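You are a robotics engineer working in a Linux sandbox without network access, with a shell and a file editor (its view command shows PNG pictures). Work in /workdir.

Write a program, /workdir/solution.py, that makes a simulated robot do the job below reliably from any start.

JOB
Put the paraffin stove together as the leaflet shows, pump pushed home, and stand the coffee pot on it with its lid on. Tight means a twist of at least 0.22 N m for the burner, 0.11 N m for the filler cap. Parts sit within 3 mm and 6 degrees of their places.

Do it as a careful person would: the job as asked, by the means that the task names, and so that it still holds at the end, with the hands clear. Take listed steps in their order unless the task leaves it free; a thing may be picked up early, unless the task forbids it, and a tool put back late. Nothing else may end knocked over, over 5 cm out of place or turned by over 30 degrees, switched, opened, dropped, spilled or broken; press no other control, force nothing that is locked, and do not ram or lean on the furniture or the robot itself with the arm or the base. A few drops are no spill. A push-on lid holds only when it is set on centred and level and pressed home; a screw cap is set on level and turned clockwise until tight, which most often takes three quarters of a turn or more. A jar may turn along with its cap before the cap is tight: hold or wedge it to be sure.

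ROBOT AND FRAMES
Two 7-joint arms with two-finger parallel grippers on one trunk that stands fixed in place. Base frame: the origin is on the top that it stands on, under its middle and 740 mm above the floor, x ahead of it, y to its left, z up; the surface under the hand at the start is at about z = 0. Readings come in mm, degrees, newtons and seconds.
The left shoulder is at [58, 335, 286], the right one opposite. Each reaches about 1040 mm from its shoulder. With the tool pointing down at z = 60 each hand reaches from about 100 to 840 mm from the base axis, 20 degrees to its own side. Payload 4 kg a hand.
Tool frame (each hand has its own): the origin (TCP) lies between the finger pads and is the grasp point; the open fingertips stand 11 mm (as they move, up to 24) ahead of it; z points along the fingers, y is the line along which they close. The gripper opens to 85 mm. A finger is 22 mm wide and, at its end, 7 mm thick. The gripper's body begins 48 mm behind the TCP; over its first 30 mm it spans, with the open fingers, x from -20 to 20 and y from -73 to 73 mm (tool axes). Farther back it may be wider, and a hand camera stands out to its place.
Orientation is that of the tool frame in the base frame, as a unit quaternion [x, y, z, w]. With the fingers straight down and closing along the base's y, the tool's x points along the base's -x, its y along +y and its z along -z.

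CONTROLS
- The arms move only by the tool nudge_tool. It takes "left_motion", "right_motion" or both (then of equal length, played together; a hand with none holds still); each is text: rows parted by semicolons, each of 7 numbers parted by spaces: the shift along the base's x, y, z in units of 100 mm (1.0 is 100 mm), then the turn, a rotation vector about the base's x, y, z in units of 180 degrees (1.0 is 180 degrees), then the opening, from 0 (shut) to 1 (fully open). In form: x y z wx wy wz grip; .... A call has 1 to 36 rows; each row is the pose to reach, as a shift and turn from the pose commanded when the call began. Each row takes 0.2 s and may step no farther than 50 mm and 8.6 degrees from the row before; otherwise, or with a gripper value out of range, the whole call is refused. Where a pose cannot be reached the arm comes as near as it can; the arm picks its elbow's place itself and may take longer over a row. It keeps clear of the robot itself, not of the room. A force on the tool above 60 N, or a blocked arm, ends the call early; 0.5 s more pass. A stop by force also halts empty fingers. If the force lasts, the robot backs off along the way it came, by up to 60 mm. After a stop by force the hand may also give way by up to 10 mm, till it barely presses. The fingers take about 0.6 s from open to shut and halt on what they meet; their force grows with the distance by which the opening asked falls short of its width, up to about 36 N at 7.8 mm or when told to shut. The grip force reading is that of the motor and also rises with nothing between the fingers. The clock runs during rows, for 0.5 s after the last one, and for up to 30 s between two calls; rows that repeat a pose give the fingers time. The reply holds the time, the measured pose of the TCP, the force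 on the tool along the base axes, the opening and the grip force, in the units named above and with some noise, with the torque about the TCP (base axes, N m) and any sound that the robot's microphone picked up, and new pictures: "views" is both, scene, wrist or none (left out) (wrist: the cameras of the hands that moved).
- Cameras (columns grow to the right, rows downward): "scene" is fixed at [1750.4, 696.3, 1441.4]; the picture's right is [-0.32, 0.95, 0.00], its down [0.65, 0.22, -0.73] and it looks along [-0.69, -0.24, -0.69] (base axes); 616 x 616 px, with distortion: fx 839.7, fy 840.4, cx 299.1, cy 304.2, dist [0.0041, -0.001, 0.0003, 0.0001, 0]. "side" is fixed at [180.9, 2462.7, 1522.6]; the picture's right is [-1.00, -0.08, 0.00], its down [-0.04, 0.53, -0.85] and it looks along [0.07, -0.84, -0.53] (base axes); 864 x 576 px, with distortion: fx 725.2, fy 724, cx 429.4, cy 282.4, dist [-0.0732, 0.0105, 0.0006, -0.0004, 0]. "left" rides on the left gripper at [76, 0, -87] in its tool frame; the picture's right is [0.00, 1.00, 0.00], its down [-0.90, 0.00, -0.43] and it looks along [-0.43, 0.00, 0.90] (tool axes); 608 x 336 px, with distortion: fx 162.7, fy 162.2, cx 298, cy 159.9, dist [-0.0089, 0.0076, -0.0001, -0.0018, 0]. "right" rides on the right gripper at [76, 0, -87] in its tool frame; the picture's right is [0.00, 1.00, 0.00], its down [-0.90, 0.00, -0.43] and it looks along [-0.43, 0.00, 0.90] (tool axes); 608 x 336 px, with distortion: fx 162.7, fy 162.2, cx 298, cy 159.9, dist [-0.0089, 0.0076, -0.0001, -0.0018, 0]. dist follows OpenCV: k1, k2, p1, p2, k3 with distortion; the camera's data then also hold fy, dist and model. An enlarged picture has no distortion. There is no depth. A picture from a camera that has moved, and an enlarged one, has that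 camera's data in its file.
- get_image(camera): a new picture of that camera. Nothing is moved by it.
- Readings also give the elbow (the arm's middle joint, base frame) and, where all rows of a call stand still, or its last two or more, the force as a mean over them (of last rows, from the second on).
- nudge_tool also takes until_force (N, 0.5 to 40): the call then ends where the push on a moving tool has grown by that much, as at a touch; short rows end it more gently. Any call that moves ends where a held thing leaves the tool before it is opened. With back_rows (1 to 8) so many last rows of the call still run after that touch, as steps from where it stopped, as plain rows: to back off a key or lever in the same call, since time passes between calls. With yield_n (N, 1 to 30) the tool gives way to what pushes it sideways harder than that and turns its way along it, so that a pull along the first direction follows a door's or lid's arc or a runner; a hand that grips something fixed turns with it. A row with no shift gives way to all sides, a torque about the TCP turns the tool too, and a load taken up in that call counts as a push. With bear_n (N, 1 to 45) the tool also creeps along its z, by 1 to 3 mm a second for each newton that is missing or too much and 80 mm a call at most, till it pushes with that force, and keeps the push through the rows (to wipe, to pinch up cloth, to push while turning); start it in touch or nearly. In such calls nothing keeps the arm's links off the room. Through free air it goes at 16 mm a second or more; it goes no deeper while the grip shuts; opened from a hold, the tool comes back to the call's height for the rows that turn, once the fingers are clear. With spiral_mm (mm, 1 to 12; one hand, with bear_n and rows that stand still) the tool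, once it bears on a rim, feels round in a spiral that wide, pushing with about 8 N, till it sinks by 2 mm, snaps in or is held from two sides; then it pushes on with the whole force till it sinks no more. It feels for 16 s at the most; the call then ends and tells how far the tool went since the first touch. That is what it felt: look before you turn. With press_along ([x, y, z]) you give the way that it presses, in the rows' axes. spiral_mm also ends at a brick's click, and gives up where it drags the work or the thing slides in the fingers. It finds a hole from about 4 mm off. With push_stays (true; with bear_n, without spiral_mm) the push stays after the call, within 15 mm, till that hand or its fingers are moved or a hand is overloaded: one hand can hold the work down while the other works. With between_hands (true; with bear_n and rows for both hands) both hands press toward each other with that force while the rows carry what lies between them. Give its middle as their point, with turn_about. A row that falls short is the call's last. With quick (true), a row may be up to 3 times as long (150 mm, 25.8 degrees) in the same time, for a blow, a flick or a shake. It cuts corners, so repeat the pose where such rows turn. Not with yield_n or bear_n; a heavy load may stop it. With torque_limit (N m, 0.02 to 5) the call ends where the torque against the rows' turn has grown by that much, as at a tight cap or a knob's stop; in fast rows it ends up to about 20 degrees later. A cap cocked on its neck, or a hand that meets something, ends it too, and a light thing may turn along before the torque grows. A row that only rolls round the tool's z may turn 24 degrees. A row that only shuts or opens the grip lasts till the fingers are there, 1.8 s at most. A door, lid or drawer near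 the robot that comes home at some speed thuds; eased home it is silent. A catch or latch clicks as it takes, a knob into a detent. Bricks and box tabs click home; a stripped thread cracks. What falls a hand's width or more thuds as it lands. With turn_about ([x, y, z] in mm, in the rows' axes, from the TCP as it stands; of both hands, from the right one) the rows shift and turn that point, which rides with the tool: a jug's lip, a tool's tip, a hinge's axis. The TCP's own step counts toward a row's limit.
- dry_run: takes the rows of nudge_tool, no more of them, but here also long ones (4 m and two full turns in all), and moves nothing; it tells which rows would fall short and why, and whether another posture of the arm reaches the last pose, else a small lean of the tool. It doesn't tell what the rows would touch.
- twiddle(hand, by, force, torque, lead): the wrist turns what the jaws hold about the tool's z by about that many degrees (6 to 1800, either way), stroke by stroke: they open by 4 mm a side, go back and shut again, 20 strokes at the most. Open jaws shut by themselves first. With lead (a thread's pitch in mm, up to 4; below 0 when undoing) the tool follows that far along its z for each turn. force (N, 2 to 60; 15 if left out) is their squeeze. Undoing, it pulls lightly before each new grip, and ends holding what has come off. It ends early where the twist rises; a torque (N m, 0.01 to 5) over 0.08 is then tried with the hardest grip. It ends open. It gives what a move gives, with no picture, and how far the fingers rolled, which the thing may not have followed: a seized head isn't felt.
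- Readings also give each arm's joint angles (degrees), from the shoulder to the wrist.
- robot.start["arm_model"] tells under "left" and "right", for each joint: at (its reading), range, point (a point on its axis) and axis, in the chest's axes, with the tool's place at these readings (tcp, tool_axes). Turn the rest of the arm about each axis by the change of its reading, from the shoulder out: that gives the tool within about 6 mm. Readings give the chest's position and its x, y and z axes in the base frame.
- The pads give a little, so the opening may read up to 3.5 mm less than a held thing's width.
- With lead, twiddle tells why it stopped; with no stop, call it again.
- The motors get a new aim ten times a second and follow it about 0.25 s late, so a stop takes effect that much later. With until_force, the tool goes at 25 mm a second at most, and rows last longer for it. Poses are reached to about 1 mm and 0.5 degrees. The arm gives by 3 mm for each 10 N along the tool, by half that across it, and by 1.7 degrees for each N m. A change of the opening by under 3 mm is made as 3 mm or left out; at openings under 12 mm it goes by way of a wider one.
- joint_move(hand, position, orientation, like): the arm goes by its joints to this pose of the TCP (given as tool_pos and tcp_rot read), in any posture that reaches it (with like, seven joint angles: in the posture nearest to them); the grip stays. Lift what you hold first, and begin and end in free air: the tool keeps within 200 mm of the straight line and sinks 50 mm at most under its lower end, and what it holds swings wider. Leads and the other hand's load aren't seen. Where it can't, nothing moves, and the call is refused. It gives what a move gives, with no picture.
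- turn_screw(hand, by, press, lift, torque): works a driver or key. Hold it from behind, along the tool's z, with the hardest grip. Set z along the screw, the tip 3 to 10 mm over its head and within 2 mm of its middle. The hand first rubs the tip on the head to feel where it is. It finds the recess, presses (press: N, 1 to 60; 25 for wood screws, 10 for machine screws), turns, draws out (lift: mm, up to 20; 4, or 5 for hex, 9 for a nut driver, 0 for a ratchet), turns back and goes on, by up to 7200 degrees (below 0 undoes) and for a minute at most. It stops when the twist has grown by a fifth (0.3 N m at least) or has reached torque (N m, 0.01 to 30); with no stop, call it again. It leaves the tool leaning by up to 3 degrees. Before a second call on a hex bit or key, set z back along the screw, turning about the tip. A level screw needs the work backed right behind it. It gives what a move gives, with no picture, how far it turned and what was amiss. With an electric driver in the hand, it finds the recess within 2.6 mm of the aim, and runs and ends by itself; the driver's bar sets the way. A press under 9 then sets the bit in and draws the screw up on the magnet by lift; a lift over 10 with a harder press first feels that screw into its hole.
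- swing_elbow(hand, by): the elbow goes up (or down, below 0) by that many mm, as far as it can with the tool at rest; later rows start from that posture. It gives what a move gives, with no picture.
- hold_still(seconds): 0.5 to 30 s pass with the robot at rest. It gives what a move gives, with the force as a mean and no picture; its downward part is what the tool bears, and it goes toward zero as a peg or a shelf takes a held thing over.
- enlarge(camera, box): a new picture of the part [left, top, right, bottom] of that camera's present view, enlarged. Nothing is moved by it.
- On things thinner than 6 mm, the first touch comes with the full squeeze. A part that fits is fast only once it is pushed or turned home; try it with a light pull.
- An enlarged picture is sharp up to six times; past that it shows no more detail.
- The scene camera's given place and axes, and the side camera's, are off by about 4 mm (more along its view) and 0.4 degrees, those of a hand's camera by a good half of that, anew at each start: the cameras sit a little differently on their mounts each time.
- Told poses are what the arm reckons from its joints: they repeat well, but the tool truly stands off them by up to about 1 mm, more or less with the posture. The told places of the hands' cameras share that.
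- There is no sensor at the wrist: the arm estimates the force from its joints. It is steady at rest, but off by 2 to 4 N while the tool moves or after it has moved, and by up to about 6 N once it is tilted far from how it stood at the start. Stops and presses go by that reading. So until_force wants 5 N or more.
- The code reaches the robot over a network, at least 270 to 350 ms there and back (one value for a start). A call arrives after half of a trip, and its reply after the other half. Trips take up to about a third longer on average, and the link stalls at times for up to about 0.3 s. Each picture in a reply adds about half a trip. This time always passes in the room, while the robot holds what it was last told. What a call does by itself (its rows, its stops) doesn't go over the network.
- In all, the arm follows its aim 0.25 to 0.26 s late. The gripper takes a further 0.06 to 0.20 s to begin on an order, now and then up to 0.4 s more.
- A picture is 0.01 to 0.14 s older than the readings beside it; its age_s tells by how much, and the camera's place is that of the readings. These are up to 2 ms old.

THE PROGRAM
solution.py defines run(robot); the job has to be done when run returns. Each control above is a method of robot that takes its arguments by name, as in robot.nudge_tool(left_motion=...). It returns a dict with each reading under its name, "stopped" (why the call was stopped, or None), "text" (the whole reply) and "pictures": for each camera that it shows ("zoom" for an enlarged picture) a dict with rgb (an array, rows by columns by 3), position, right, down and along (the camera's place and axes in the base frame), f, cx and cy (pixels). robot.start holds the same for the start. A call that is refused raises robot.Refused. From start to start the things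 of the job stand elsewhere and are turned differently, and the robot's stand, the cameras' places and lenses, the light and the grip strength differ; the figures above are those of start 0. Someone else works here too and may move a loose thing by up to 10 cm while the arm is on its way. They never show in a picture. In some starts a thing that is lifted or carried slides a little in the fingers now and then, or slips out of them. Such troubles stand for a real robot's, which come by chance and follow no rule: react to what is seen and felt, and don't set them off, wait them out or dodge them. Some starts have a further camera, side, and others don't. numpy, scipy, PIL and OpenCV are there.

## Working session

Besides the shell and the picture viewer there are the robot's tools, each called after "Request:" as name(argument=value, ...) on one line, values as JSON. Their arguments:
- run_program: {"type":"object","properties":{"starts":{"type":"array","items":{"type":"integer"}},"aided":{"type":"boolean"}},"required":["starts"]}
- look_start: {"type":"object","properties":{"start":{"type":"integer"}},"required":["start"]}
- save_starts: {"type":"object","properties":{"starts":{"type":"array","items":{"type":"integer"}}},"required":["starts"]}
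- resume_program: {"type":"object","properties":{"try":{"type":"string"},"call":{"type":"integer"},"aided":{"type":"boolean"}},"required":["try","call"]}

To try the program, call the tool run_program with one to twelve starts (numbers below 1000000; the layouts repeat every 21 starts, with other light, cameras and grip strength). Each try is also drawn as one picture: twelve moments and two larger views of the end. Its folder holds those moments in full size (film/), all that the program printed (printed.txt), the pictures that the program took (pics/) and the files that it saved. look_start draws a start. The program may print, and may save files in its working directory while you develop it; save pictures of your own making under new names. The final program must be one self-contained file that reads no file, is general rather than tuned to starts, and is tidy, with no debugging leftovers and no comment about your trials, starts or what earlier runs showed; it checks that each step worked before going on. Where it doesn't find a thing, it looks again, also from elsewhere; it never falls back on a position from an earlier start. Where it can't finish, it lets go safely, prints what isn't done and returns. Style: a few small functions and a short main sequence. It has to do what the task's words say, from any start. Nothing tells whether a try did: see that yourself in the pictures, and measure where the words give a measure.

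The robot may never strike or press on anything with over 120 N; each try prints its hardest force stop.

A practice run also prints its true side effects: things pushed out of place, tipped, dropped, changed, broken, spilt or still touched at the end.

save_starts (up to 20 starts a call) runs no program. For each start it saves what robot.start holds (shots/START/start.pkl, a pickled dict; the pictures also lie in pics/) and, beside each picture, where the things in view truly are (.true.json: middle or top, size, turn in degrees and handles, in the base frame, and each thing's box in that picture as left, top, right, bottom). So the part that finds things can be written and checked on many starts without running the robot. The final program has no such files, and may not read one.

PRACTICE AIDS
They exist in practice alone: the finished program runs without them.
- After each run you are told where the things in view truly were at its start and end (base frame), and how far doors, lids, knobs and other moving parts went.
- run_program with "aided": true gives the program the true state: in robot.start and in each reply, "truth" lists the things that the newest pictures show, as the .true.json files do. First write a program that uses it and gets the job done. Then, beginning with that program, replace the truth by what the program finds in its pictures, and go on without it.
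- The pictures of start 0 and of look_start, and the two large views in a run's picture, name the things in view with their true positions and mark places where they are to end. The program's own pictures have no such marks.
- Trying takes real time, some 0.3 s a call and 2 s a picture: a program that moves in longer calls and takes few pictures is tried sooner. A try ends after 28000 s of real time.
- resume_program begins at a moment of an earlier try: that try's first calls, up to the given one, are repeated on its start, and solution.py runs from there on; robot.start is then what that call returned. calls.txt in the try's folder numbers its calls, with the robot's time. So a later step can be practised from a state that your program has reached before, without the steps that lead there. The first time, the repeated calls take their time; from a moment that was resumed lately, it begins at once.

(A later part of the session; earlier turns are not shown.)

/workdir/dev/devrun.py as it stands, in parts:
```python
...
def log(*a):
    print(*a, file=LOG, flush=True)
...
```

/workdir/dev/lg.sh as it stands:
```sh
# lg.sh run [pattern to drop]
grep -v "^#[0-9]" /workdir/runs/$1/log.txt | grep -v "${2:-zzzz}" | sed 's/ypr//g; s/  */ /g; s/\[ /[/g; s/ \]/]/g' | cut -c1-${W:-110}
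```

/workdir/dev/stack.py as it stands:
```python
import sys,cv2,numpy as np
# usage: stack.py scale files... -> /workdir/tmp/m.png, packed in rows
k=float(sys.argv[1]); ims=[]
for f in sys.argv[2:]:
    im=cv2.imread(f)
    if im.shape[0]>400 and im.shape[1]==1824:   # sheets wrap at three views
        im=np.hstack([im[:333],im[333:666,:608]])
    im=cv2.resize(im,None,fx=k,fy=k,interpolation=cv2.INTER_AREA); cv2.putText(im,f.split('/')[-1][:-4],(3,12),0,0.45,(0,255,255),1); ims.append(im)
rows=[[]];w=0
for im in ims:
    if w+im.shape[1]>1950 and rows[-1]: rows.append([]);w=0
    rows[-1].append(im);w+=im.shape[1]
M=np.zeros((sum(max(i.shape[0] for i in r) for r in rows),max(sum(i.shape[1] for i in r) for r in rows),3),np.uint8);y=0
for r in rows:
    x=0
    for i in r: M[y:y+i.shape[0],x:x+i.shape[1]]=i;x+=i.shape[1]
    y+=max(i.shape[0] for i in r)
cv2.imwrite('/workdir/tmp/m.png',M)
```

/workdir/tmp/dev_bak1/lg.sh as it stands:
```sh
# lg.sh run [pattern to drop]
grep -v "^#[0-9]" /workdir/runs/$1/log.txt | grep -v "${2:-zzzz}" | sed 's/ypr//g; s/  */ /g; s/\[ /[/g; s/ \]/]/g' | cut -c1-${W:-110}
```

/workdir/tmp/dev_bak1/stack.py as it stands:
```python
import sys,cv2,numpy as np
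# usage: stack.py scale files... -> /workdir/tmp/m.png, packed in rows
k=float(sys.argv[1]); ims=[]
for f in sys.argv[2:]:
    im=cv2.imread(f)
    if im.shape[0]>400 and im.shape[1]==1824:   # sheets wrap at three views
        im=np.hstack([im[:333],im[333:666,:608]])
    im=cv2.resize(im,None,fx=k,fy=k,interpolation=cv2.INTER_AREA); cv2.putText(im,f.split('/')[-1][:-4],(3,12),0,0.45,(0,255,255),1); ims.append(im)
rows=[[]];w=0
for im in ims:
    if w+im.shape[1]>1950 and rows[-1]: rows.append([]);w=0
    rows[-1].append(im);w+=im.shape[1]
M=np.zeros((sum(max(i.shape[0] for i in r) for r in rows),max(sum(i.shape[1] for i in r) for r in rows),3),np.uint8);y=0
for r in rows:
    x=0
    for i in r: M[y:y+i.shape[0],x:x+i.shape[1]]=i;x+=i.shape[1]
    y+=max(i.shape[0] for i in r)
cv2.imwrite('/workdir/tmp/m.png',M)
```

Request:
run_program(starts=[43,49,53])

```text
start 43: the program ran to its end; ended at 718 s after 293 calls; force stops 0; side effects: none; picture: runs/024_start43/film.png
truly, at the start (base frame, mm): stove tank middle [235.0, 149.0, 52.0], turned 179.0 degrees; pump plunger middle [219.0, -72.0, 20.0], turned -16.0 degrees; spirit cup middle [355.0, -134.0, 7.0], turned 160.0 degrees; small burner cap middle [292.0, -38.0, 10.0], turned 137.0 degrees; large burner cap middle [481.0, 29.0, 14.0], turned 154.0 degrees; stove leg middle [466.0, 297.0, 99.0], turned -167.0 degrees; stove leg middle [455.0, 346.0, 99.0], turned -167.0 degrees; stove leg middle [443.0, 394.0, 99.0], turned -167.0 degrees; pot ring middle [202.0, 508.0, 5.0], turned 1.0 degrees; copper coffee pot middle [329.0, -312.0, 46.0], turned 16.0 degrees; coffee pot lid middle [419.0, 137.0, 21.0], turned -71.0 degrees; filler cap middle [420.0, 543.0, 9.0], turned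 -49.0 degrees; burner middle [340.0, 566.0, 20.0], turned 90.0 degrees; leg stand middle [449.0, 344.0, 23.0], turned -77.0 degrees; burner peg middle [245.0, 345.0, 12.0], turned -90.0 degrees; pump rest middle [220.0, -71.0, 11.0], turned -107.0 degrees
truly, at the end (base frame, mm): stove tank middle [235.0, 149.0, 52.0], turned 179.0 degrees; pump plunger middle [219.0, -72.0, 20.0], turned -16.0 degrees; spirit cup middle [355.0, -134.0, 7.0], turned 160.0 degrees; small burner cap middle [292.0, -38.0, 10.0], turned 137.0 degrees; large burner cap middle [481.0, 29.0, 14.0], turned 154.0 degrees; stove leg middle [466.0, 297.0, 99.0], turned -167.0 degrees; stove leg middle [455.0, 346.0, 99.0], turned -167.0 degrees; stove leg middle [443.0, 394.0, 99.0], turned -167.0 degrees; pot ring middle [202.0, 508.0, 5.0], turned 1.0 degrees; copper coffee pot middle [329.0, -312.0, 46.0], turned 16.0 degrees; coffee pot lid middle [419.0, 137.0, 21.0], turned -71.0 degrees; filler cap middle [420.0, 543.0, 9.0], turned -49.0 degrees; burner middle [340.0, 566.0, 20.0], turned 90.0 degrees
Stopped: not found: pump rest. Not fitted: pump, filler cap, spirit cup, burner, small cap, large cap, leg, leg, leg, ring, pot, lid.

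start 49: the program ran to its end; ended at 2300 s after 945 calls; force stops 0; side effects: none; picture: runs/024_start49/film.png
truly, at the start (base frame, mm): stove tank middle [376.0, 35.0, 52.0], turned -1.0 degrees; pump plunger middle [176.0, -182.0, 20.0], turned 31.0 degrees; spirit cup middle [202.0, -58.0, 7.0], turned 49.0 degrees; small burner cap middle [375.0, -110.0, 10.0], turned -164.0 degrees; large burner cap middle [159.0, 117.0, 14.0], turned 35.0 degrees; stove leg middle [485.0, 251.0, 99.0], turned -149.0 degrees; stove leg middle [459.0, 293.0, 99.0], turned -149.0 degrees; stove leg middle [433.0, 336.0, 99.0], turned -149.0 degrees; pot ring middle [343.0, 561.0, 5.0], turned -151.0 degrees; copper coffee pot middle [451.0, -338.0, 46.0], turned 104.0 degrees; coffee pot lid middle [488.0, -142.0, 21.0], turned 65.0 degrees; filler cap middle [219.0, 168.0, 9.0], turned 162.0 degrees; burner middle [201.0, 418.0, 20.0], turned 122.0 degrees; leg stand middle [454.0, 290.0, 23.0], turned -59.0 degrees; burner peg middle [245.0, 245.0, 12.0], turned -90.0 degrees; pump rest middle [177.0, -181.0, 11.0], turned -60.0 degrees
truly, at the end (base frame, mm): stove tank middle [372.0, 33.0, 52.0], turned 0.0 degrees; pump plunger middle [450.0, 33.0, 38.0], turned 90.0 degrees; spirit cup middle [375.0, 33.0, 97.0], turned -63.0 degrees; small burner cap middle [375.0, 33.0, 147.0], turned -30.0 degrees; large burner cap middle [375.0, 33.0, 151.0], turned 141.0 degrees; stove leg middle [407.0, -23.0, 102.0], turned -60.0 degrees; stove leg middle [310.0, 34.0, 102.0], turned 180.0 degrees; stove leg middle [407.0, 89.0, 102.0], turned 60.0 degrees; pot ring middle [374.0, 35.0, 181.0], turned 72.0 degrees; copper coffee pot middle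 [374.0, 35.0, 232.0], turned 0.0 degrees; coffee pot lid middle [375.0, 36.0, 287.0], turned -87.0 degrees; filler cap middle [351.0, -13.0, 87.0], turned -143.0 degrees; burner middle [375.0, 33.0, 122.0], turned 112.0 degrees
Trying again: the small cap doesn't sit in its place.
Trying again: the leg didn't go in.
Trying again: the ring doesn't sit in its place.
Trying again: the ring doesn't sit in its place.
Trying again: the ring doesn't sit in its place.
Trying again: the ring doesn't sit in its place.
Trying again: the ring doesn't sit in its place.
The stove is put together and the pot stands on it with its lid on.

start 53: the program ran to its end; ended at 654 s after 296 calls; force stops 0; side effects: none; picture: runs/024_start53/film.png
truly, at the start (base frame, mm): stove tank middle [316.0, 2.0, 52.0], turned -110.0 degrees; pump plunger middle [276.0, -291.0, 20.0], turned -17.0 degrees; spirit cup middle [468.0, -157.0, 7.0], turned -98.0 degrees; small burner cap middle [468.0, -84.0, 10.0], turned -76.0 degrees; large burner cap middle [183.0, -205.0, 14.0], turned -45.0 degrees; stove leg middle [533.0, 116.0, 99.0], turned -157.0 degrees; stove leg middle [513.0, 162.0, 99.0], turned -157.0 degrees; stove leg middle [493.0, 208.0, 99.0], turned -157.0 degrees; pot ring middle [463.0, 440.0, 5.0], turned 139.0 degrees; copper coffee pot middle [311.0, -486.0, 46.0], turned -152.0 degrees; coffee pot lid middle [477.0, -260.0, 21.0], turned 94.0 degrees; filler cap middle [154.0, 103.0, 9.0], turned 3.0 degrees; burner middle [296.0, 300.0, 20.0], turned -178.0 degrees; leg stand middle [508.0, 160.0, 23.0], turned -67.0 degrees; burner peg middle [245.0, 145.0, 12.0], turned -90.0 degrees; pump rest middle [277.0, -291.0, 11.0], turned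 -108.0 degrees
truly, at the end (base frame, mm): stove tank middle [319.0, 21.0, 52.0], turned -111.0 degrees; pump plunger middle [425.0, -139.0, 10.0], turned -7.0 degrees; spirit cup middle [468.0, -157.0, 7.0], turned -98.0 degrees; small burner cap middle [468.0, -84.0, 10.0], turned -76.0 degrees; large burner cap middle [183.0, -205.0, 14.0], turned -45.0 degrees; stove leg middle [533.0, 116.0, 99.0], turned -157.0 degrees; stove leg middle [513.0, 162.0, 99.0], turned -157.0 degrees; stove leg middle [493.0, 208.0, 99.0], turned -157.0 degrees; pot ring middle [463.0, 440.0, 5.0], turned 139.0 degrees; copper coffee pot middle [311.0, -486.0, 46.0], turned -152.0 degrees; coffee pot lid middle [477.0, -260.0, 21.0], turned 94.0 degrees; filler cap middle [154.0, 103.0, 9.0], turned 3.0 degrees; burner middle [296.0, 300.0, 20.0], turned -178.0 degrees
Trying again: the pump doesn't sit in its place.
Trying again: neither hand can take the pump to its place.
Trying again: neither hand can take the pump to its place.
Trying again: neither hand can take the pump to its place.
Trying again: neither hand can take the pump to its place.
Trying again: neither hand can take the pump to its place.
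Stopped: the pump could not be fitted. Not fitted: pump, filler cap, spirit cup, burner, small cap, large cap, leg, leg, leg, ring, pot, lid.
```

```bash
cd /workdir; tail -12 tmp/mon.txt; awk '/^Mem/{if($3>m)m=$3} END{print "peak",m}' tmp/mon.txt; W=150 sh dev/lg.sh 024_start43 | head -90
```

```text
02:59:11
Mem:            3984         361        3639          13         208        3623
  RSS %CPU     TIME CMD
14412  0.2       62 /process_api --firecracker-init --addr 0.0.0.0:2024 --max-ws-buffer-size 32768 --block-local-connections --log-vsock-port 5002 --c
 5036  0.0        0 bash /dev/fd/3
02:59:31
Mem:            3984         354        3646          13         208        3629
  RSS %CPU     TIME CMD
13520  0.2       62 /process_api --firecracker-init --addr 0.0.0.0:2024 --max-ws-buffer-size 32768 --block-local-connections --log-vsock-port 5002 --c
 5036  0.0        0 bash /dev/fd/3
peak 1311
 votes [1.45 1.45 0.36 0.33]
 votes [1.09 0.39 0.38 0.27]
table [375.36 206.64 0.] [-90.36 0. -0.] leaflet [671.27 -41.93 -0.] [-89.09 0. -0.] wall [1. -0.01 824.06]
detect tank
 votes [1.79 0.85 0.64]
detect pot
 votes [1.53 0.75 0. 0.]
detect ring
 votes [1.16 0. 0. 0.]
detect leg stand
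 votes [0.88 0.12 0. 0.]
detect lid
 votes [3.18 0.04 0. 0.]
detect pump rest
 votes [1.14 0.47 0.15 0.]
detect peg
 votes [2.04 0.81 0.01 0.]
detect spirit cup
 votes [1.94 0.18 0.01]
detect large cap
 votes [2.42 0.35 0. 0.]
detect filler cap
 votes [0.84 0.82 0.14 0.13]
detect burner
 votes [0.55 0.04 0.04 0.01]
detect small cap
 votes [0.32 0.11 0.1 0.09]
 fits [0.2 0.3 0.3 0.24 0.53 0.53 0.19 0.53 0.53]
 mount [2.43 0.49 6.72] [0.03 -0.1 0.13] tank [231.95 148.8 -2.] [178.44 0. -0.] 0.53 4
 fits [0.52 0.52 0.52 0.52 0.52 0.52 0.19 0.24 0.17]
 mount [-1.99 -3.8 -0.82] [-0.46 0.42 0.05] tank [231.55 148.96 -2.] [179.23 -0. -0.] 0.52 4
 located tank 0.51 [231.9 148.51 -1.4] [179.03 0. -0.] moved [-2.56 0.07 0.6] [0.51 -0. 0.] [0.51 0.51 0.44 0.42]
 located pot 0.52 [328.65 -313.13 -1.84] [16.8 -0. 0.] moved [3.07 2.11 -1.33] [0.76 0. 0.] [0.49 0.52 0.52 0.37]
 located ring 0.72 [202.31 508.05 -1.57] [-90.03 0. -0.] moved [5.6 1.41 -1.58] [-0.08 -0. 0.] [0.23 0.72 0.72 0.26]
 located leg stand 0.57 [448.89 343.65 -1.87] [-167.01 0. -0.] moved [5.78 1.09 -1.87] [-0.15 0. 0.] [0.31 0.57 0.57 0.57]
 located lid 0.64 [419.2 136.65 -1.88] [-90.14 0. -0.] moved [-3.85 2.12 -1.88] [-0.41 -0. 0.] [0.49 0.64 0.64 0.64]
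 located pump rest 0.38 [220.57 -72.33 -0.74] [-106.99 0. -0.] moved [-1.85 2.71 -0.74] [0.51 0. -0.] [0.38 0.38 0.33 0.38]
 located pump rest 0.32 [220.93 -71.16 -1.09] [-107.54 -0. 0.] moved [3.92 -1.82 -1.09] [179.34 -0. 0.] [0.25 0.32 0.32 0.23]
 located pump rest 0.34 [219.31 -76.54 -1.] [-107.09 0. -0.] moved [-15.58 2.53 -1.] [0.15 -0. 0.] [0.26 0.34 0.29 0.32]
 located peg 0.55 [243.77 345.93 -1.58] [-87.24 0. -0.] moved [-4.25 -0.63 -1.58] [0.33 0. -0.] [0.55 0.55 0.54 0.53]
 located spirit cup 0.53 [354.59 -134.18 -0.65] [-101.36 0. -0.] moved [-3.5 1.45 -0.65] [-0.07 0. 0.] [0.5 0.53 0.29 0.53]
 located large cap 0.44 [481.56 28.67 -0.91] [-85.42 0. -0.] moved [-1.46 2.96 -0.91] [0.56 0. -0.] [0.44 0.43 0.44 0.44]
 located filler cap 0.21 [290.87 -40.53 -0.23] [-116.05 0. -0.] moved [-0.14 0.92 -0.23] [0.06 0. -0.] [0.21 0.21 0.17 0.17]
 located filler cap 0.54 [420.34 542.17 -0.68] [-96.48 0. -0.] moved [4.03 -4.37 -0.68] [0.12 -0. -0.] [0.16 0.54 0.51 0.52]
 located burner 0.65 [340.47 592.37 7.58] [-3.79 10.78 68.51] moved [1.15 -4.47 1.45] [-4.41 -0.21 0.58] [0.65 0.65 0.66 0.65]
 located small cap 0.39 [418.68 542.04 -0.25] [-97.61 0. -0.] moved [5.15 1.89 -0.25] [-0.04 0. 0.] [0.33 0.34 0.38 0.39]
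 located small cap 0.22 [-30.34 24.97 -0.] [-102.73 0. -0.] moved [12.35 0.34 0.] [-0.05 0. 0.] [0.1 0.2 0.22 0.13]
detect pump rest
 votes [1.56 0.95]
detect small cap
 votes [1.59 1.44 0.33 0.26]
 located pump rest 0.33 [221.06 -71.33 -1.67] [-107.76 0. -0.] moved [0.12 -0.5 -1.67] [-1.48 0. 0.] [0.33 0.34 0.33 0.34]
 located pump rest 0.39 [220.35 -72.27 -0.68] [-107.06 -0. 0.] moved [-0.58 1.14 -0.68] [179.22 -0. 0.] [0.35 0.39 0.39 0.32]
 located small cap 0.41 [292.47 -39.18 19.41] [-89.75 0. 180.] moved [2.65 0.53 0.69] [-0.55 0. -0.] [0.41 0.41 0.4 0.35]
detect pump rest
 votes [1.26 0.89 0.09 0.]
 located pump rest 0.35 [221.07 -71.26 -1.66] [-107.58 0. -0.] moved [-0.98 -0.73 -1.66] [-1.44 0. 0.] [0.35 0.34 0.31 0.35]
 located pump rest 0.39 [220.6 -72.33 -0.74] [-107.07 -0. 0.] moved [-0.01 1.07 -0.74] [178.93 -0. 0.] [0.35 0.39 0.39 0.33]
cpu 342
```

View /workdir/runs/024_start49/film.png

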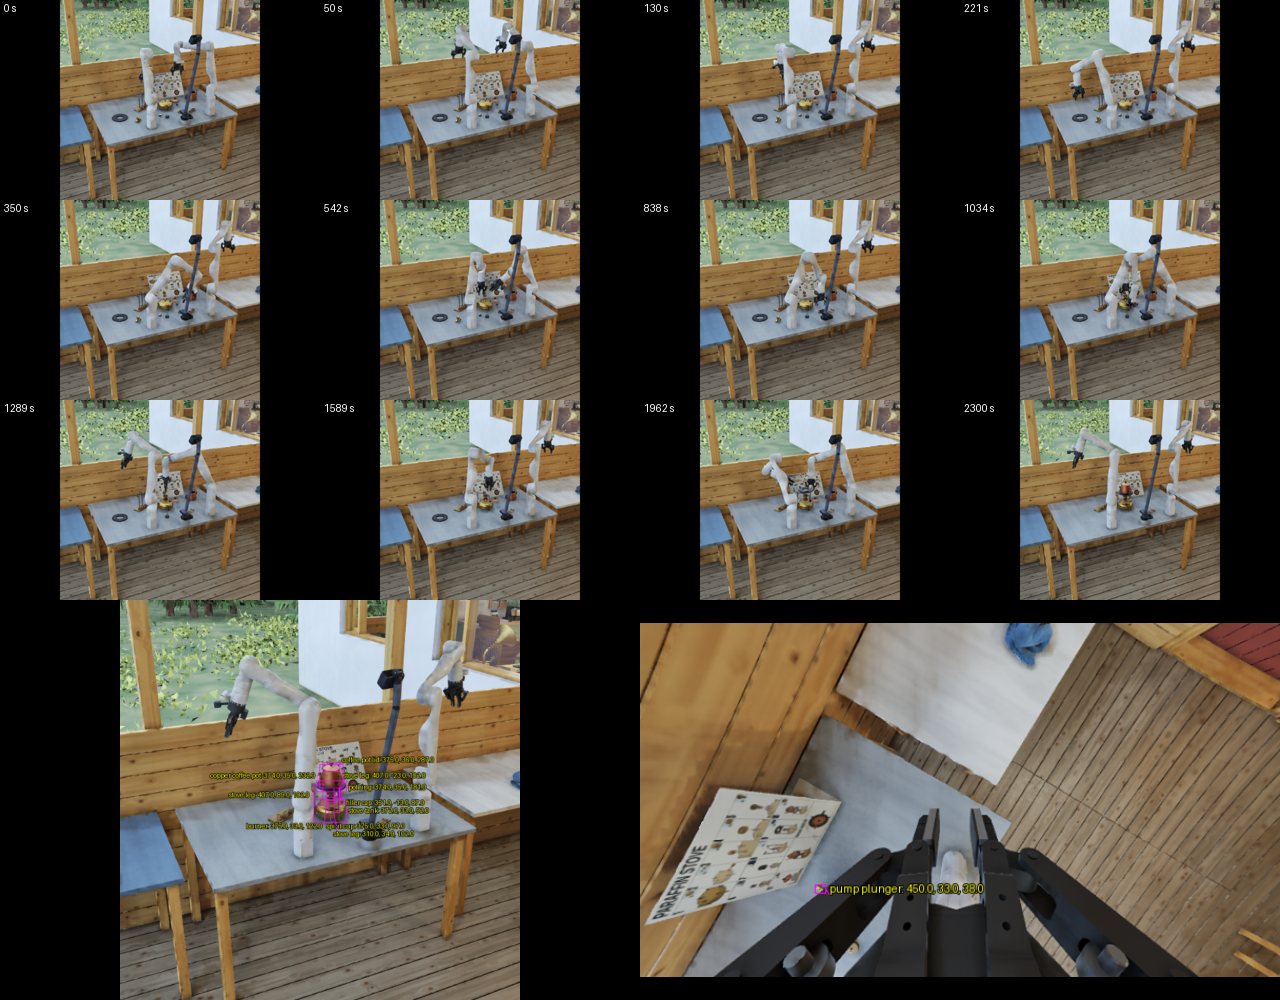

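```bash
cd /workdir; cat > dev/lg.sh <<'E'
# lg.sh run [pattern to drop]
grep -v "^#[0-9]" /workdir/runs/$1/log.txt | grep -v "${2:-zzzz}" | sed -E 's/ypr//g; s/ moved \[[^]]*\] *\[[^]]*\]//; s/([0-9]\.[0-9])[0-9]([] ].*\[)/\1\2/g; s/  */ /g; s/\[ /[/g; s/ \]/]/g; s/ located / /' | cut -c1-${W:-110}
E
sh dev/lg.sh 024_start49 "votes\|detect\|twiddled" | awk '!/^ tank/' | cut -c1-90 | head -150
```

```text
table [373.8 94.22 -0.] [90.15 0. -0.] leaflet [691.23 -109.94 0.01] [-90.2 0. -0.] wall [
 fits [0.34 0.35 0.31 0.6 0.6 0.6 0.6 0.6 0.6]
 mount [0.6 0.7 2.38] [0.36 -0.49 -0.17] tank [379.53 35.52 -2.] [-1.34 -0. 0.] 0.6 4
 fits [0.58 0.58 0.58 0.58 0.58 0.58 0.32 0.58 0.19]
 mount [-2.3 -2.4 -0.9] [-0.13 0.33 -0.02] tank [379.57 35.52 -2.] [-0.84 -0. 0.] 0.58 4
 pot 0.5 [452.19 -338.09 -2.31] [104.03 0. -0.] [0.51 0.51 0.51 0.38]
 ring 0.6 [344.86 561.39 -1.64] [94.03 0. -0.] [0.29 0.63 0.33 0.37]
 leg stand 0.6 [454.53 290.31 -1.91] [-148.91 0. 0.] [0.41 0.6 0.6 0.36]
 lid 0.5 [489.4 -142.66 -1.83] [90.93 0. -0.] [0.56 0.56 0.55 0.56]
 pump rest 0.4 [177.75 -180.81 -1.53] [-60.49 -0. 0.] [0.4 0.4 0.41 0.41]
 peg 0.6 [245.98 245.46 -0.81] [100.42 0. -0.] [0.64 0.64 0.63 0.61]
 spirit cup 0.5 [203.04 -57.98 -1.79] [81.85 0. -0.] [0.24 0.56 0.56 0.24]
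 large cap 0.5 [159.54 116.81 -1.5] [91.81 0. -0.] [0.13 0.51 0.49 0.51]
 filler cap 0.6 [219.31 168.95 -1.75] [97.43 0. -0.] [0.69 0.68 0.48 0.26]
 burner 0.6 [188.03 440.81 7.23] [33.77 -6.42 68.49] [0.32 0.61 0.61 0.61]
 small cap 0.6 [375.03 -109.78 -1.74] [71.74 0. -0.] [0.64 0.63 0.21 0.63]
trouble 6.7
###### pump
plan pump left 1.9 grasp 9 first 0.6 None
 pump 0.5 [154.08 -142.72 17.77] [-75.77 89.81 -15.41] [0.53 0.52 0.31 0.51]
 pump 0.5 [479.72 33.84 62.18] [-3.34 86.17 -2.04] [0.36 0.53 0.35 0.43]
 pump 0.5 [481.78 33.69 37.02] [-174.08 89.58 -173.14] [0.59 0.59 0.42 0.58]
 pump 0.6 [477.1 34.01 33.84] [-165.7 88.59 -164.66] [0.67 0.66 0.67 0.64]
 pump 0.6 [482.61 32.91 36.86] [-93.13 89.72 -90.62] [0.64 0.64 0.64 0.43]
 pump 0.6 [471.72 33.52 36.41] [113.33 89.71 114.94] [0.67 0.67 0.68 0.67]
 push 16.2 8.2
 push 15.1 9.3
 push 6.5 1.5
 push 5.3 3.8
 push 4.9 6.0
 push 4.8 8.6
 push 4.6 12.0
 push 4.5 12.5
 push 4.5 16.9
 push 3.6 18.4
 push 1.3 19.2
 push 0.7 21.0
 pump 0.4 [403.76 32.75 39.3] [133.76 86.31 133.65] [0.49 0.49 0.39 0.51]
== pump off 1.1 mm 2.7 deg [-2.6 -1.42 -0.75] [2.63 2.59 -0.86]
###### filler cap
plan filler cap right 4.1 grasp 0 first 0.2 None
 filler cap 0.7 [220.87 168.8 -0.15] [97.36 0. -0.] [0.7 0.7 0.27 0.2]
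 filler cap 0.6 [353.76 -12.53 123.16] [163.96 0.19 -0.46] [0.69 0.69 0.49 0.35]
 filler cap 0.5 [352.07 -12.27 94.37] [164.93 0.2 -0.21] [0.56 0.32 0.55 0.26]
 filler cap 0.6 [352.62 -9.96 93.14] [165.72 0.27 -0.31] [0.66 0.42 0.64 0.52]
 lowered 7.99
 spiralled 4.29
 filler cap 0.7 [352.33 -12.11 76.57] [0.34 0.02 0.46] [0.72 0.72 0.39 0.53]
== filler cap off 0.4 mm 0.5 deg [-0.2 -0.27 0.06] [-0.05 0.02 0.46]
###### spirit cup
plan spirit cup left 0.5 grasp 0 first 0.3 None
 spirit cup 0.6 [203.27 -58.36 -1.14] [82.11 0. -0.] [0.68 0.68 0.3 0.25]
 spirit cup 0.7 [376.86 34.69 141.04] [-29.56 -0.22 -0.41] [0.77 0.77 0.69 0.32]
 spirit cup 0.7 [375.87 32.95 109.68] [-30.07 0.39 0.13] [0.7 0.7 0.7 0.3]
 lowered 0.19
 spirit cup 0.7 [375.49 31.88 89.04] [4.41 -0.12 -0.28] [0.71 0.71 0.53 0.46]
== spirit cup off 0.6 mm 0.3 deg [-0.4 -0.3 0.37] [4.38 -0.12 -0.28]
###### burner
plan burner right 6.1 grasp 0 first 3.3 None
 burner 0.7 [184.9 443.18 9.37] [33.36 -5.1 67.58] [0.31 0.72 0.72 0.5]
 burner 0.6 [376.45 32.68 142.61] [29.98 0.39 -0.21] [0.69 0.69 0.29 0.33]
 burner 0.6 [375.29 33.41 110.34] [30.2 0.09 0.26] [0.69 0.69 0.32 0.69]
 burner 0.7 [374.75 32.81 110.35] [30.2 -0.49 1.03] [0.74 0.39 0.43 0.38]
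 lowered 5.7
 burner 0.6 [375.95 34.74 91.23] [-0.17 0.03 -0.42] [0.68 0.68 0.49 0.42]
== burner off 1.1 mm 0.4 deg [0.5 0.73 -0.32] [-0.16 0.03 -0.42]
###### small cap
plan small cap left 1.0 grasp 0 first 0.2 None
 small cap 0.5 [375.41 -111.29 -0.13] [71.68 0. -0.] [0.57 0.57 0.21 0.25]
 small cap 0.5 [375.65 34.48 187.45] [60.08 0.01 0.18] [0.58 0.58 0.41 0.57]
 small cap 0.5 [375.05 33.99 155.87] [60.06 -0.43 0.59] [0.52 0.51 0.52 0.36]
 small cap 0.5 [373.52 34.42 157.2] [60.08 0.32 0.04] [0.53 0.53 0.52 0.4]
 lowered -3.09
 small cap 0.5 [373.87 34.6 138.72] [-0.26 1.85 4.88] [0.55 0.55 0.56 0.56]
== small cap off 2.2 mm 5.2 deg [0.8 -0.19 1.56] [-0.31 1.85 4.88]
!!!! FAILED the small cap doesn't sit in its place
###### small cap
plan small cap right 1.5 grasp 0 first 0.7 None
 small cap 0.6 [375.41 32.22 138.57] [-10.31 2.13 5.42] [0.57 0.61 0.5 0.61]
 small cap 0.8 [372.81 34.54 188.04] [135.37 -1.52 -5.53] [0.7 0.8 0.79 0.58]
 small cap 0.7 [375.82 34.68 158.27] [135.21 -0.16 0.3] [0.77 0.77 0.48 0.65]
 lowered -0.46
 small cap 0.7 [375.54 34.06 136.84] [-0.09 0.07 -0.39] [0.73 0.73 0.73 0.73]
== small cap off 0.5 mm 0.4 deg [-0.4 -0.17 -0.23] [-0.23 0.07 -0.39]
###### large cap
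plan large cap right 0.6 grasp 0 first 0.2 None
 large cap 0.6 [160.52 117.2 -0.59] [91.75 0. -0.] [0.68 0.68 0.69 0.14]
 large cap 0.7 [376.2 33.98 197.25] [-165.27 0.09 0.13] [0.74 0.74 0.74 0.47]
 large cap 0.7 [374.63 33.58 163.77] [-165.11 0.17 0.13] [0.71 0.71 0.64 0.5]
 lowered -0.01
 large cap 0.6 [374.98 34.44 135.44] [0.27 -0.39 0.24] [0.67 0.67 0.67 0.67]
== large cap off 0.3 mm 0.5 deg [-0.1 0.3 -0.07] [0.2 -0.39 0.24]
###### leg
plan leg left 0.4 grasp 0 first 0.3 None
 leg 0.5 [409.71 319.52 16.33] [-148.85 -2.98 0.33] [0.59 0.53 0.57 0.49]
 leg 0.5 [420.25 115.83 79.79] [60.75 -0.2 0.1] [0.45 0.49 0.5 0.49]
 leg 0.6 [420.46 112.33 60.1] [60.15 0.02 -0.22] [0.63 0.5 0.63 0.52]
 leg 0.6 [419.93 113.2 62.96] [59.92 -0.15 0.23] [0.62 0.62 0.54 0.51]
 lowered -0.66
 leg 0.5 [419.21 112.87 17.59] [60.4 -0.12 0.36] [0.59 0.59 0.48 0.48]
== leg off 0.9 mm 0.4 deg [0.0 0.96 -0.74] [0.06 -0.12 0.36]
###### leg
plan leg left 0.4 grasp 0 first 0.3 None
 leg 0.4 [435.82 276.97 16.5] [-148.2 -2.85 0.08] [0.48 0.38 0.42 0.38]
 leg 0.6 [283.92 31.47 94.08] [-179.56 0.45 0.13] [0.67 0.67 0.67 0.54]
 leg 0.6 [284.13 33.81 64.04] [-179.26 -0.21 0.19] [0.65 0.55 0.65 0.57]
 lowered 38.07
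!!!! FAILED the leg didn't go in
###### leg
 leg 0.6 [282.49 37.99 95.34] [179.8 -0.79 -1.1] [0.68 0.68 0.47 0.68]
 leg 0.6 [284.51 34.36 63.79] [-179.47 0.12 -0.62] [0.67 0.67 0.57 0.56]
 lowered 0.08
 leg 0.6 [284.64 32.34 18.42] [179.89 -0.92 0.64] [0.61 0.61 0.52 0.53]
== leg off 1.9 mm 1.2 deg [-0.1 1.9 0.29] [-0.51 -0.92 0.64]
###### leg
plan leg left 0.8 grasp 9 first 0.6 None
 leg 0.6 [460.72 234.41 15.59] [-148.53 -2.59 0.34] [0.67 0.61 0.53 0.48]
 leg 0.6 [422.75 -45.17 96.35] [-59.62 -0.26 -0.2] [0.65 0.66 0.55 0.55]
 leg 0.7 [421.64 -45.01 62.81] [-59.62 0.49 -0.16] [0.7 0.7 0.59 0.57]
 lowered 0.77
 leg 0.6 [421.4 -46.21 18.36] [-60.36 -1.06 -0.11] [0.61 0.61 0.54 0.52]
== leg off 1.4 mm 1.2 deg [0.3 -0.3 -0.13] [-0.43 -1.06 -0.11]
###### ring
plan ring left 0.5 grasp 9 first 0.2 None
 ring 0.6 [343.97 562.17 -1.33] [94.56 0. -0.] [0.62 0.41 0.32 0.41]
 ring 0.5 [377.59 30.42 228.2] [-45.04 0.96 0.26] [0.44 0.53 0.53 0.27]
 ring 0.4 [375.65 35.11 193.33] [-45.89 0.34 -0.28] [0.46 0.38 0.32 0.38]
 lowered 2.98
 ring 0.5 [374.48 34.15 177.63] [-0.96 0.32 0.35] [0.53 0.51 0.51 0.53]
== ring off 2.9 mm 0.5 deg [-0.9 -0.66 2.7] [-0.03 0.32 0.35]
!!!! FAILED the ring doesn't sit in its place
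###### ring
plan ring right 0.6 grasp 9 first 0.3 None
 ring 0.6 [372.77 35.29 174.26] [-6.69 0.32 0.35] [0.69 0.69 0.35 0.7]
 ring 0.4 [374.16 34.85 226.2] [-120.71 -1.57 0.9] [0.47 0.47 0.31 0.33]
 ring 0.4 [377.56 32.37 190.74] [-120.18 -0.02 -0.12] [0.46 0.46 0.46 0.45]
 lowered 3.2
 ring 0.5 [377.17 29.16 177.67] [0.08 0.17 0.08] [0.46 0.52 0.46 0.47]
== ring off 4.6 mm 0.2 deg [0.9 -3.47 2.84] [-0.12 0.17 0.08]
!!!! FAILED the ring doesn't sit in its place
###### ring
plan ring left 0.6 grasp 9 first 0.3 None
 ring 0.7 [375.06 30.78 174.72] [2.02 0.17 0.08] [0.74 0.74 0.3 0.3]
 ring 0.5 [376.4 30.93 217.87] [120.53 0.47 2.44] [0.28 0.5 0.57 0.25]
 ring 0.4 [377.02 34.11 193.67] [118.67 -1.37 0.85] [0.35 0.35 0.28 0.46]
 ring 0.4 [374.6 33.22 192.45] [119.2 0.57 -0.08] [0.48 0.48 0.45 0.31]
 lowered 0.94
 ring 0.5 [373.97 34.59 178.13] [-0.62 0.91 0.6] [0.52 0.47 0.52 0.47]
== ring off 3.0 mm 1.1 deg [-1.3 0.08 2.71] [0.23 0.91 0.6]
!!!! FAILED the ring doesn't sit in its place
```

```bash
cd /workdir; sh dev/lg.sh 024_start53 "votes\|detect" | head -70; grep -n "nudge" runs/024_start53/log.txt | sed -n '5,32p' | cut -c1-220
```

```text
table [368.5 3.48 0.] [-90.13 0. -0.] leaflet [686.82 -244.32 -0.02] [-93.76 0. -0.] wall [1. -0. 818.58]
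 fits [0.32 0.63 0.63 0.31 0.63 0.63 0.23 0.3 0.28]
 mount [3.0 -1.61 0.27] [0.37 -0.54 0.21] tank [314.69 -0.29 -2.] [-110.83 0. -0.] 0.63 4
 fits [0.55 0.55 0.55 0.55 0.55 0.55 0.33 0.55 0.51]
 mount [1.2 -1.52 3.24] [0.32 -0.35 0.15] tank [314.62 -0.58 -2.] [-110.51 0. -0.] 0.55 4
 tank 0.5 [314.22 -0.71 -2.68] [-110.45 0. -0.] [0.55 0.55 0.49 0.48]
 pot 0.5 [311.88 -485.89 -1.98] [-152.45 0. -0.] [0.55 0.55 0.42 0.39]
 ring 0.6 [462.95 440.16 -1.87] [-89.57 0. -0.] [0.64 0.64 0.29 0.52]
 leg stand 0.6 [507.8 160.07 -2.53] [-157.39 0. -0.] [0.32 0.62 0.62 0.44]
 lid 0.7 [477.11 -260.64 -1.63] [-90.36 0. -0.] [0.73 0.73 0.73 0.73]
 pump rest 0.4 [276.01 -290.39 -1.33] [-108.91 0. -0.] [0.4 0.4 0.4 0.43]
 peg 0.6 [245.52 144.06 -1.55] [-78.32 0. -0.] [0.68 0.69 0.69 0.68]
 spirit cup 0.5 [467.69 -157.08 -1.3] [-87.63 0. -0.] [0.51 0.51 0.51 0.25]
 large cap 0.5 [183.07 -205.29 -2.06] [-97.07 0. -0.] [0.37 0.57 0.45 0.42]
 filler cap 0.5 [154.13 102.66 -0.7] [-99.55 0. -0.] [0.43 0.52 0.45 0.49]
 burner 0.5 [268.55 299.55 6.95] [92.88 -7.05 69.18] [0.41 0.56 0.56 0.56]
 small cap 0.4 [468. -85.16 -0.69] [-102.47 0. -0.] [0.38 0.45 0.43 0.41]
trouble 6.9
###### pump
plan pump left 3.1 grasp 9 first 1.2 None
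 pump 0.4 [290.09 -248.5 18.24] [164.01 89.68 -87.22] [0.47 0.47 0.49 0.26]
 tank 0.5 [315.01 -0.09 -1.85] [-110.74 0. -0.] [0.51 0.51 0.51 0.41]
 pump 0.5 [278.19 -95.58 68.37] [-19.95 60.65 91.46] [0.48 0.49 0.53 0.44]
 tank 0.4 [314.95 -0.08 -1.9] [-110.76 0. -0.] [0.49 0.49 0.44 0.48]
 pump 0.5 [278.29 -95.06 36.4] [-18.56 60.09 91.78] [0.51 0.5 0.53 0.49]
 tank 0.4 [326.55 6.8 -1.55] [-103.79 0. -0.] [0.29 0.4 0.4 0.43]
 pump 0.7 [283.65 -87.2 33.52] [-18.69 59.81 91.75] [0.5 0.71 0.7 0.66]
 tank 0.4 [326.81 7.94 -1.91] [-103.74 0. -0.] [0.44 0.33 0.35 0.35]
 pump 0.6 [302.52 -90.47 35.38] [-13.65 60.13 89.87] [0.69 0.69 0.67 0.68]
 push 58.4 -0.9
 push 58.2 2.0
 push 57.9 4.8
 push 57.6 7.1
 push 57.8 9.9
 push 57.3 11.8
 push 57.3 13.0
 push 56.7 13.7
 push 56.2 15.8
 push 55.3 18.9
 push 55.2 19.3
 push 54.4 20.9
 push 53.3 23.1
 push 52.6 25.2
 push 51.7 26.0
 push 50.8 27.3
 push 49.4 28.6
 push 48.6 29.2
 push 47.0 29.2
 push 45.9 30.6
 tank 0.4 [318.95 17.43 -1.49] [-111.47 0. -0.] [0.14 0.49 0.41 0.48]
 pump 0.2 [313.25 4.13 38.05] [61.31 88.58 172.52] [0.18 0.15 0.29 0.2]
== pump off 21.5 mm 7.7 deg [0.4 14.42 5.72] [29.77 3.85 -6.7]
!!!! FAILED the pump doesn't sit in its place
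 pump 0.5 [425.98 -93.21 5.13] [-8.58 63.96 81.78] [0.18 0.5 0.51 0.43]
###### pump
plan pump left inf grasp 0 first inf None
!!!! FAILED neither hand can take the pump to its place
###### pump
plan pump left inf grasp 0 first inf None
!!!! FAILED neither hand can take the pump to its place
###### pump
plan pump left inf grasp 0 first inf None
!!!! FAILED neither hand can take the pump to its place
###### pump
plan pump left inf grasp 0 first inf None
!!!! FAILED neither hand can take the pump to its place
###### pump
plan pump left inf grasp 0 first inf None
!!!! FAILED neither hand can take the pump to its place
cpu 203
225:#176 t=452.9 nudge_tool  L p=[242.0, -172.0, 50.6] F=[-2.8, 1.2, 0.2] T=[-0.31, -0.27, 0.15] w=19.5 g=33.0 
232:#181 t=458.2 nudge_tool  L p=[242.6, -166.8, 52.1] F=[-1.3, -0.5, -0.7] T=[-0.26, -0.17, 0.19] w=19.5 g=33.5 
233:#182 t=459.9 nudge_tool  R p=[374.8, -114.0, 176.5] F=[0.3, -0.2, -1.3] T=[0.18, -0.23, -0.06] w=30.8 g=0.1 
237:#186 t=466.8 nudge_tool  R p=[349.0, 90.4, 91.1] F=[-2.0, 0.8, 1.9] T=[0.07, -0.38, -0.09] w=30.8 g=0.1 
238:#187 t=468.9 nudge_tool {'until_force': 12} R p=[348.9, 90.8, 60.7] F=[-1.5, 1.0, 2.7] T=[-0.04, -0.29, 0.05] w=30.8 g=0.1 
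239:#188 t=470.3 nudge_tool  R p=[348.9, 90.5, 62.0] F=[-1.1, 0.8, 1.9] T=[-0.01, -0.33, 0.15] w=10.8 g=33.5 
240:#189 t=471.5 nudge_tool  L p=[242.1, -170.7, 51.1] F=[-1.5, 2.0, -0.7] T=[-0.36, -0.13, 0.1] w=19.5 g=34.1 
245:#192 t=475.0 nudge_tool  L p=[270.9, -178.2, 54.8] F=[-2.9, 1.2, 0.3] T=[-0.17, -0.29, 0.05] w=19.5 g=34.1 
250:#195 t=477.9 nudge_tool  L p=[271.7, -173.8, 56.1] F=[-1.0, 0.5, 0.7] T=[-0.06, -0.01, 0.1] w=19.5 g=33.8 
251:#196 t=482.2 nudge_tool {'until_force': 25} L p=[273.6, -148.4, 60.9] F=[-1.7, 1.3, -0.1] T=[-0.03, -0.2, 0.04] w=19.5 g=34.0 stopped in row 17 (left hand): the force on the tool changed by as much as was asked; the 
253:#197 t=483.4 nudge_tool  L p=[273.7, -147.3, 60.5] F=[-2.9, -1.3, -0.9] T=[-0.1, -0.29, 0.06] w=19.5 g=33.8 
255:#198 t=484.7 nudge_tool  L p=[273.4, -145.7, 61.4] F=[-1.4, -4.6, -1.6] T=[-0.23, 0.01, -0.04] w=19.5 g=33.9 
257:#199 t=485.9 nudge_tool  L p=[273.5, -144.4, 61.4] F=[-2.8, -6.6, -0.1] T=[-0.12, -0.07, 0.0] w=19.5 g=33.5 
259:#200 t=487.2 nudge_tool  L p=[273.8, -142.9, 61.7] F=[-2.4, -9.6, -0.6] T=[0.01, -0.04, 0.05] w=19.5 g=33.6 
261:#201 t=488.4 nudge_tool  L p=[273.3, -141.4, 62.1] F=[-4.3, -11.1, -1.5] T=[-0.14, -0.21, 0.08] w=19.5 g=33.7 
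263:#202 t=489.7 nudge_tool  L p=[273.4, -140.1, 62.5] F=[-5.7, -12.0, 0.2] T=[-0.21, -0.3, 0.03] w=19.5 g=33.8 
265:#203 t=490.9 nudge_tool  L p=[273.2, -138.3, 63.3] F=[-5.0, -12.9, -1.3] T=[-0.45, -0.2, -0.09] w=19.5 g=33.5 
267:#204 t=492.2 nudge_tool  L p=[273.3, -136.9, 63.9] F=[-6.1, -14.8, 0.0] T=[-0.42, -0.21, -0.01] w=19.5 g=33.9 
269:#205 t=493.5 nudge_tool  L p=[273.7, -135.1, 64.5] F=[-6.8, -17.8, -0.3] T=[-0.35, -0.24, -0.04] w=19.5 g=33.9 
271:#206 t=494.8 nudge_tool  L p=[273.6, -133.6, 65.2] F=[-5.8, -18.4, -0.8] T=[-0.48, -0.14, -0.19] w=19.5 g=33.7 
273:#207 t=496.0 nudge_tool  L p=[273.9, -132.0, 65.8] F=[-6.7, -19.9, 0.8] T=[-0.35, -0.12, -0.14] w=19.5 g=33.7 
275:#208 t=497.3 nudge_tool  L p=[274.3, -129.9, 65.9] F=[-7.2, -22.0, 1.7] T=[-0.34, -0.07, -0.16] w=19.5 g=33.5 
277:#209 t=498.6 nudge_tool  L p=[274.0, -128.6, 66.2] F=[-6.8, -24.3, 2.4] T=[-0.21, -0.07, -0.11] w=19.5 g=33.5 
279:#210 t=499.9 nudge_tool  L p=[274.3, -126.6, 66.6] F=[-7.9, -24.8, 2.9] T=[-0.38, -0.15, -0.18] w=19.5 g=33.6 
281:#211 t=501.1 nudge_tool  L p=[274.6, -125.0, 67.8] F=[-9.7, -25.7, 3.5] T=[-0.51, -0.18, -0.16] w=19.5 g=34.0 
283:#212 t=502.5 nudge_tool  L p=[275.0, -122.8, 67.8] F=[-8.8, -27.3, 3.7] T=[-0.56, -0.1, -0.22] w=19.5 g=33.9 
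285:#213 t=503.7 nudge_tool  L p=[274.6, -120.9, 68.0] F=[-8.2, -28.1, 3.9] T=[-0.46, -0.03, -0.32] w=19.5 g=33.7 
287:#214 t=505.0 nudge_tool  L p=[275.6, -118.9, 68.5] F=[-9.3, -27.8, 3.6] T=[-0.86, -0.07, -0.46] w=19.5 g=33.9 
```

```bash
cd /workdir; ls runs/024_start53/*.jpg | tail -14 | xargs -n1 basename | tr '\n' ' '; python3 dev/stack.py 0.75 runs/024_start53/fit018_tank.jpg runs/024_start53/fit020_tank.jpg
```

```text
fit013_burner.jpg fit014_small_cap.jpg fit015_pump.jpg fit016_tank.jpg fit017_pump.jpg fit018_tank.jpg fit019_pump.jpg fit020_tank.jpg fit021_pump.jpg fit022_tank.jpg fit023_pump.jpg fit024_tank.jpg fit025_pump.jpg fit026_pump.jpg 
```

View /workdir/tmp/m.png

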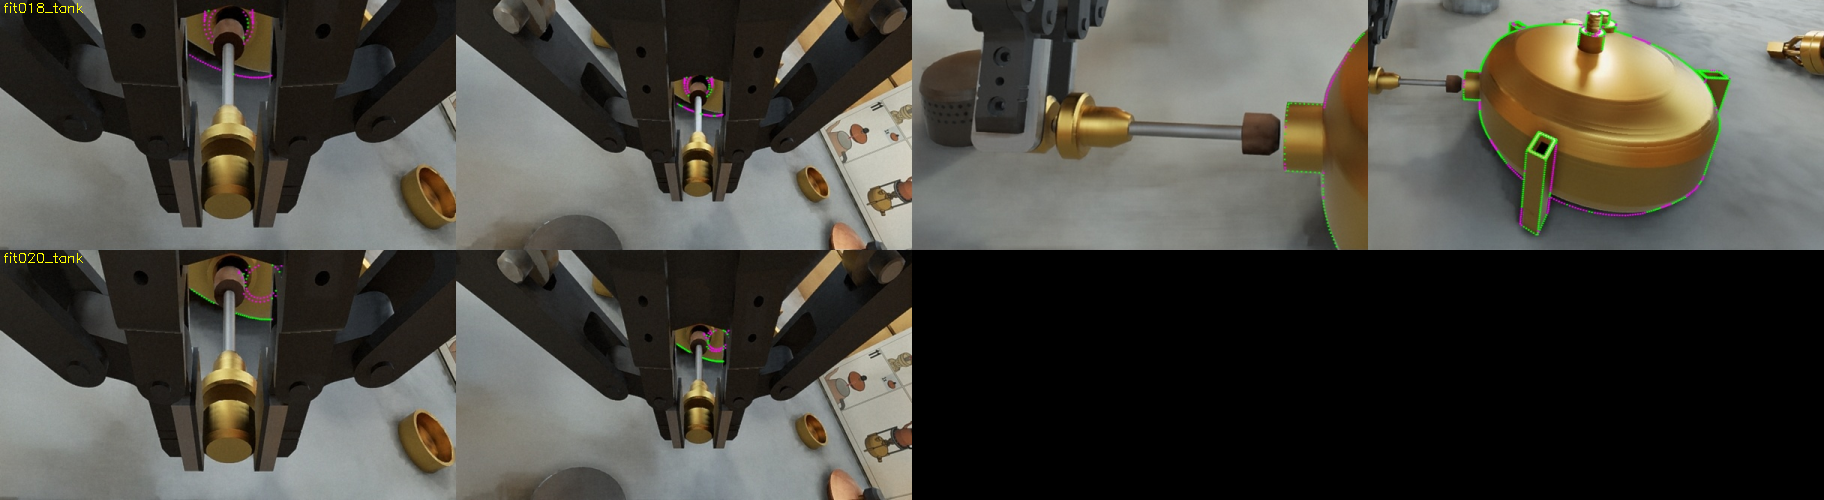

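```bash
cd /workdir; ls runs/024_start49/*ring*.jpg | xargs -n1 basename | tr '\n' ' '; f=$(ls runs/024_start49/*ring*.jpg); set -- $f; python3 dev/stack.py 1 $1 $4 $5; sh dev/lg.sh 024_start49 "votes\|detect\|twiddled" | tail -32 | cut -c1-90; grep -n "pressed" -B2 runs/024_start49/log.txt | cut -c1-200 | head -12
```

```text
fit005_ring.jpg fit103_ring.jpg fit105_ring.jpg fit107_ring.jpg fit109_ring.jpg fit110_ring.jpg fit112_ring.jpg fit114_ring.jpg fit116_ring.jpg fit117_ring.jpg fit119_ring.jpg fit121_ring.jpg fit123_ring.jpg fit125_ring.jpg fit126_ring.jpg fit128_ring.jpg fit130_ring.jpg fit132_ring.jpg fit134_ring.jpg fit135_ring.jpg fit137_ring.jpg fit139_ring.jpg fit141_ring.jpg fit143_ring.jpg fit144_ring.jpg fit146_ring.jpg fit148_ring.jpg fit150_ring.jpg fit152_ring.jpg fit154_ring.jpg fit156_ring.jpg fit158_ring.jpg  lowered 1.54
 tank 0.3 [375.66 35.57 -0.82] [-1.14 -0. -0.] [0.34 0.34 0.35 0.3]
 ring 0.4 [374.24 36.23 176.31] [0.02 -1.42 -0.95] [0.44 0.44 0.44 0.46]
== ring off 2.0 mm 1.7 deg [-1.4 0.63 1.13] [1.17 -1.41 -0.95]
###### pot
plan pot right 0.7 grasp 36 first 0.3 None
 pot 0.4 [449.9 -337.96 -0.66] [103.9 0. -0.] [0.47 0.48 0.38 0.32]
 ring 0.5 [374.7 36.53 175.93] [-0.8 -0. -0.] [0.54 0.54 0.54 0.49]
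 pot 0.3 [375.02 39.15 226.6] [0.61 0.83 0.07] [0.31 0.33 0.36 0.27]
 ring 0.5 [374.98 36.57 175.76] [0.27 -0. -0.] [0.59 0.59 0.58 0.49]
 pot 0.4 [375.42 37.36 193.32] [-0.68 -1.03 0.15] [0.45 0.45 0.38 0.31]
 ring 0.5 [374.82 36.64 175.82] [-0.66 -0. -0.] [0.59 0.59 0.46 0.27]
 pot 0.4 [374.17 36.97 193.81] [0.22 -0.09 0.19] [0.42 0.42 0.31 0.22]
 lowered 0.78
 ring 0.6 [375.94 35.95 175.63] [0.31 -0. -0.] [0.61 0.61 0.61 0.18]
 pot 0.4 [375.81 36.78 185.46] [-0.09 -0.3 0.27] [0.48 0.48 0.38 0.37]
== pot off 2.0 mm 0.6 deg [-0.1 0.83 1.82] [-0.41 -0.3 0.27]
###### lid
plan lid left 0.5 grasp 0 first 0.1 None
 lid 0.8 [489.64 -142.11 -1.48] [90.8 0. -0.] [0.8 0.8 0.8 0.8]
 pot 0.4 [374.37 34.85 185.17] [-0.19 -0. -0.] [0.47 0.46 0.46 0.34]
 lid 0.5 [376.88 37.59 316.82] [-59.31 -0.1 -0.07] [0.58 0.58 0.38 0.47]
 pot 0.4 [374.36 35.06 185.05] [-0.31 -0. -0.] [0.42 0.42 0.42 0.42]
 lid 0.5 [372.97 35.57 283.23] [-60.55 -0.37 0.11] [0.55 0.55 0.26 0.56]
 lowered 0.08
 pressed -0.0 [1.7 -0.1 10.5]
 pressed -0.2 [0.7 1. 16.3]
 pressed -2.0 [0.6 0.6 19.4]
 pot 0.4 [373.99 34.92 185.63] [-0.39 -0. -0.] [0.44 0.44 0.44 0.22]
 lid 0.6 [374.33 35.95 265.79] [-0.29 -0.13 0.12] [0.68 0.68 0.68 0.55]
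== lid off 1.3 mm 0.2 deg [0.3 1.03 -0.85] [0.09 -0.13 0.12]
cpu 409
1239-   lowered 0.08
1240-#931 t=2273.7 nudge_tool  L p=[374.5, 33.1, 315.5] F=[1.7, -0.1, 10.5] T=[0.01, 0.48, -0.01] w=22.1 g=20.1 
1241:   pressed -0.02 [ 1.7 -0.1 10.5]
1242-#932 t=2275.4 nudge_tool  L p=[374.7, 33.0, 315.3] F=[0.7, 1.0, 16.3] T=[-0.09, 0.34, -0.05] w=22.1 g=20.0 
1243:   pressed -0.22 [ 0.7  1.  16.3]
1244-#933 t=2277.2 nudge_tool  L p=[374.9, 32.8, 313.5] F=[0.6, 0.6, 19.4] T=[-0.08, 0.4, 0.07] w=22.1 g=19.7 
1245:   pressed -2.02 [ 0.6  0.6 19.4]
```

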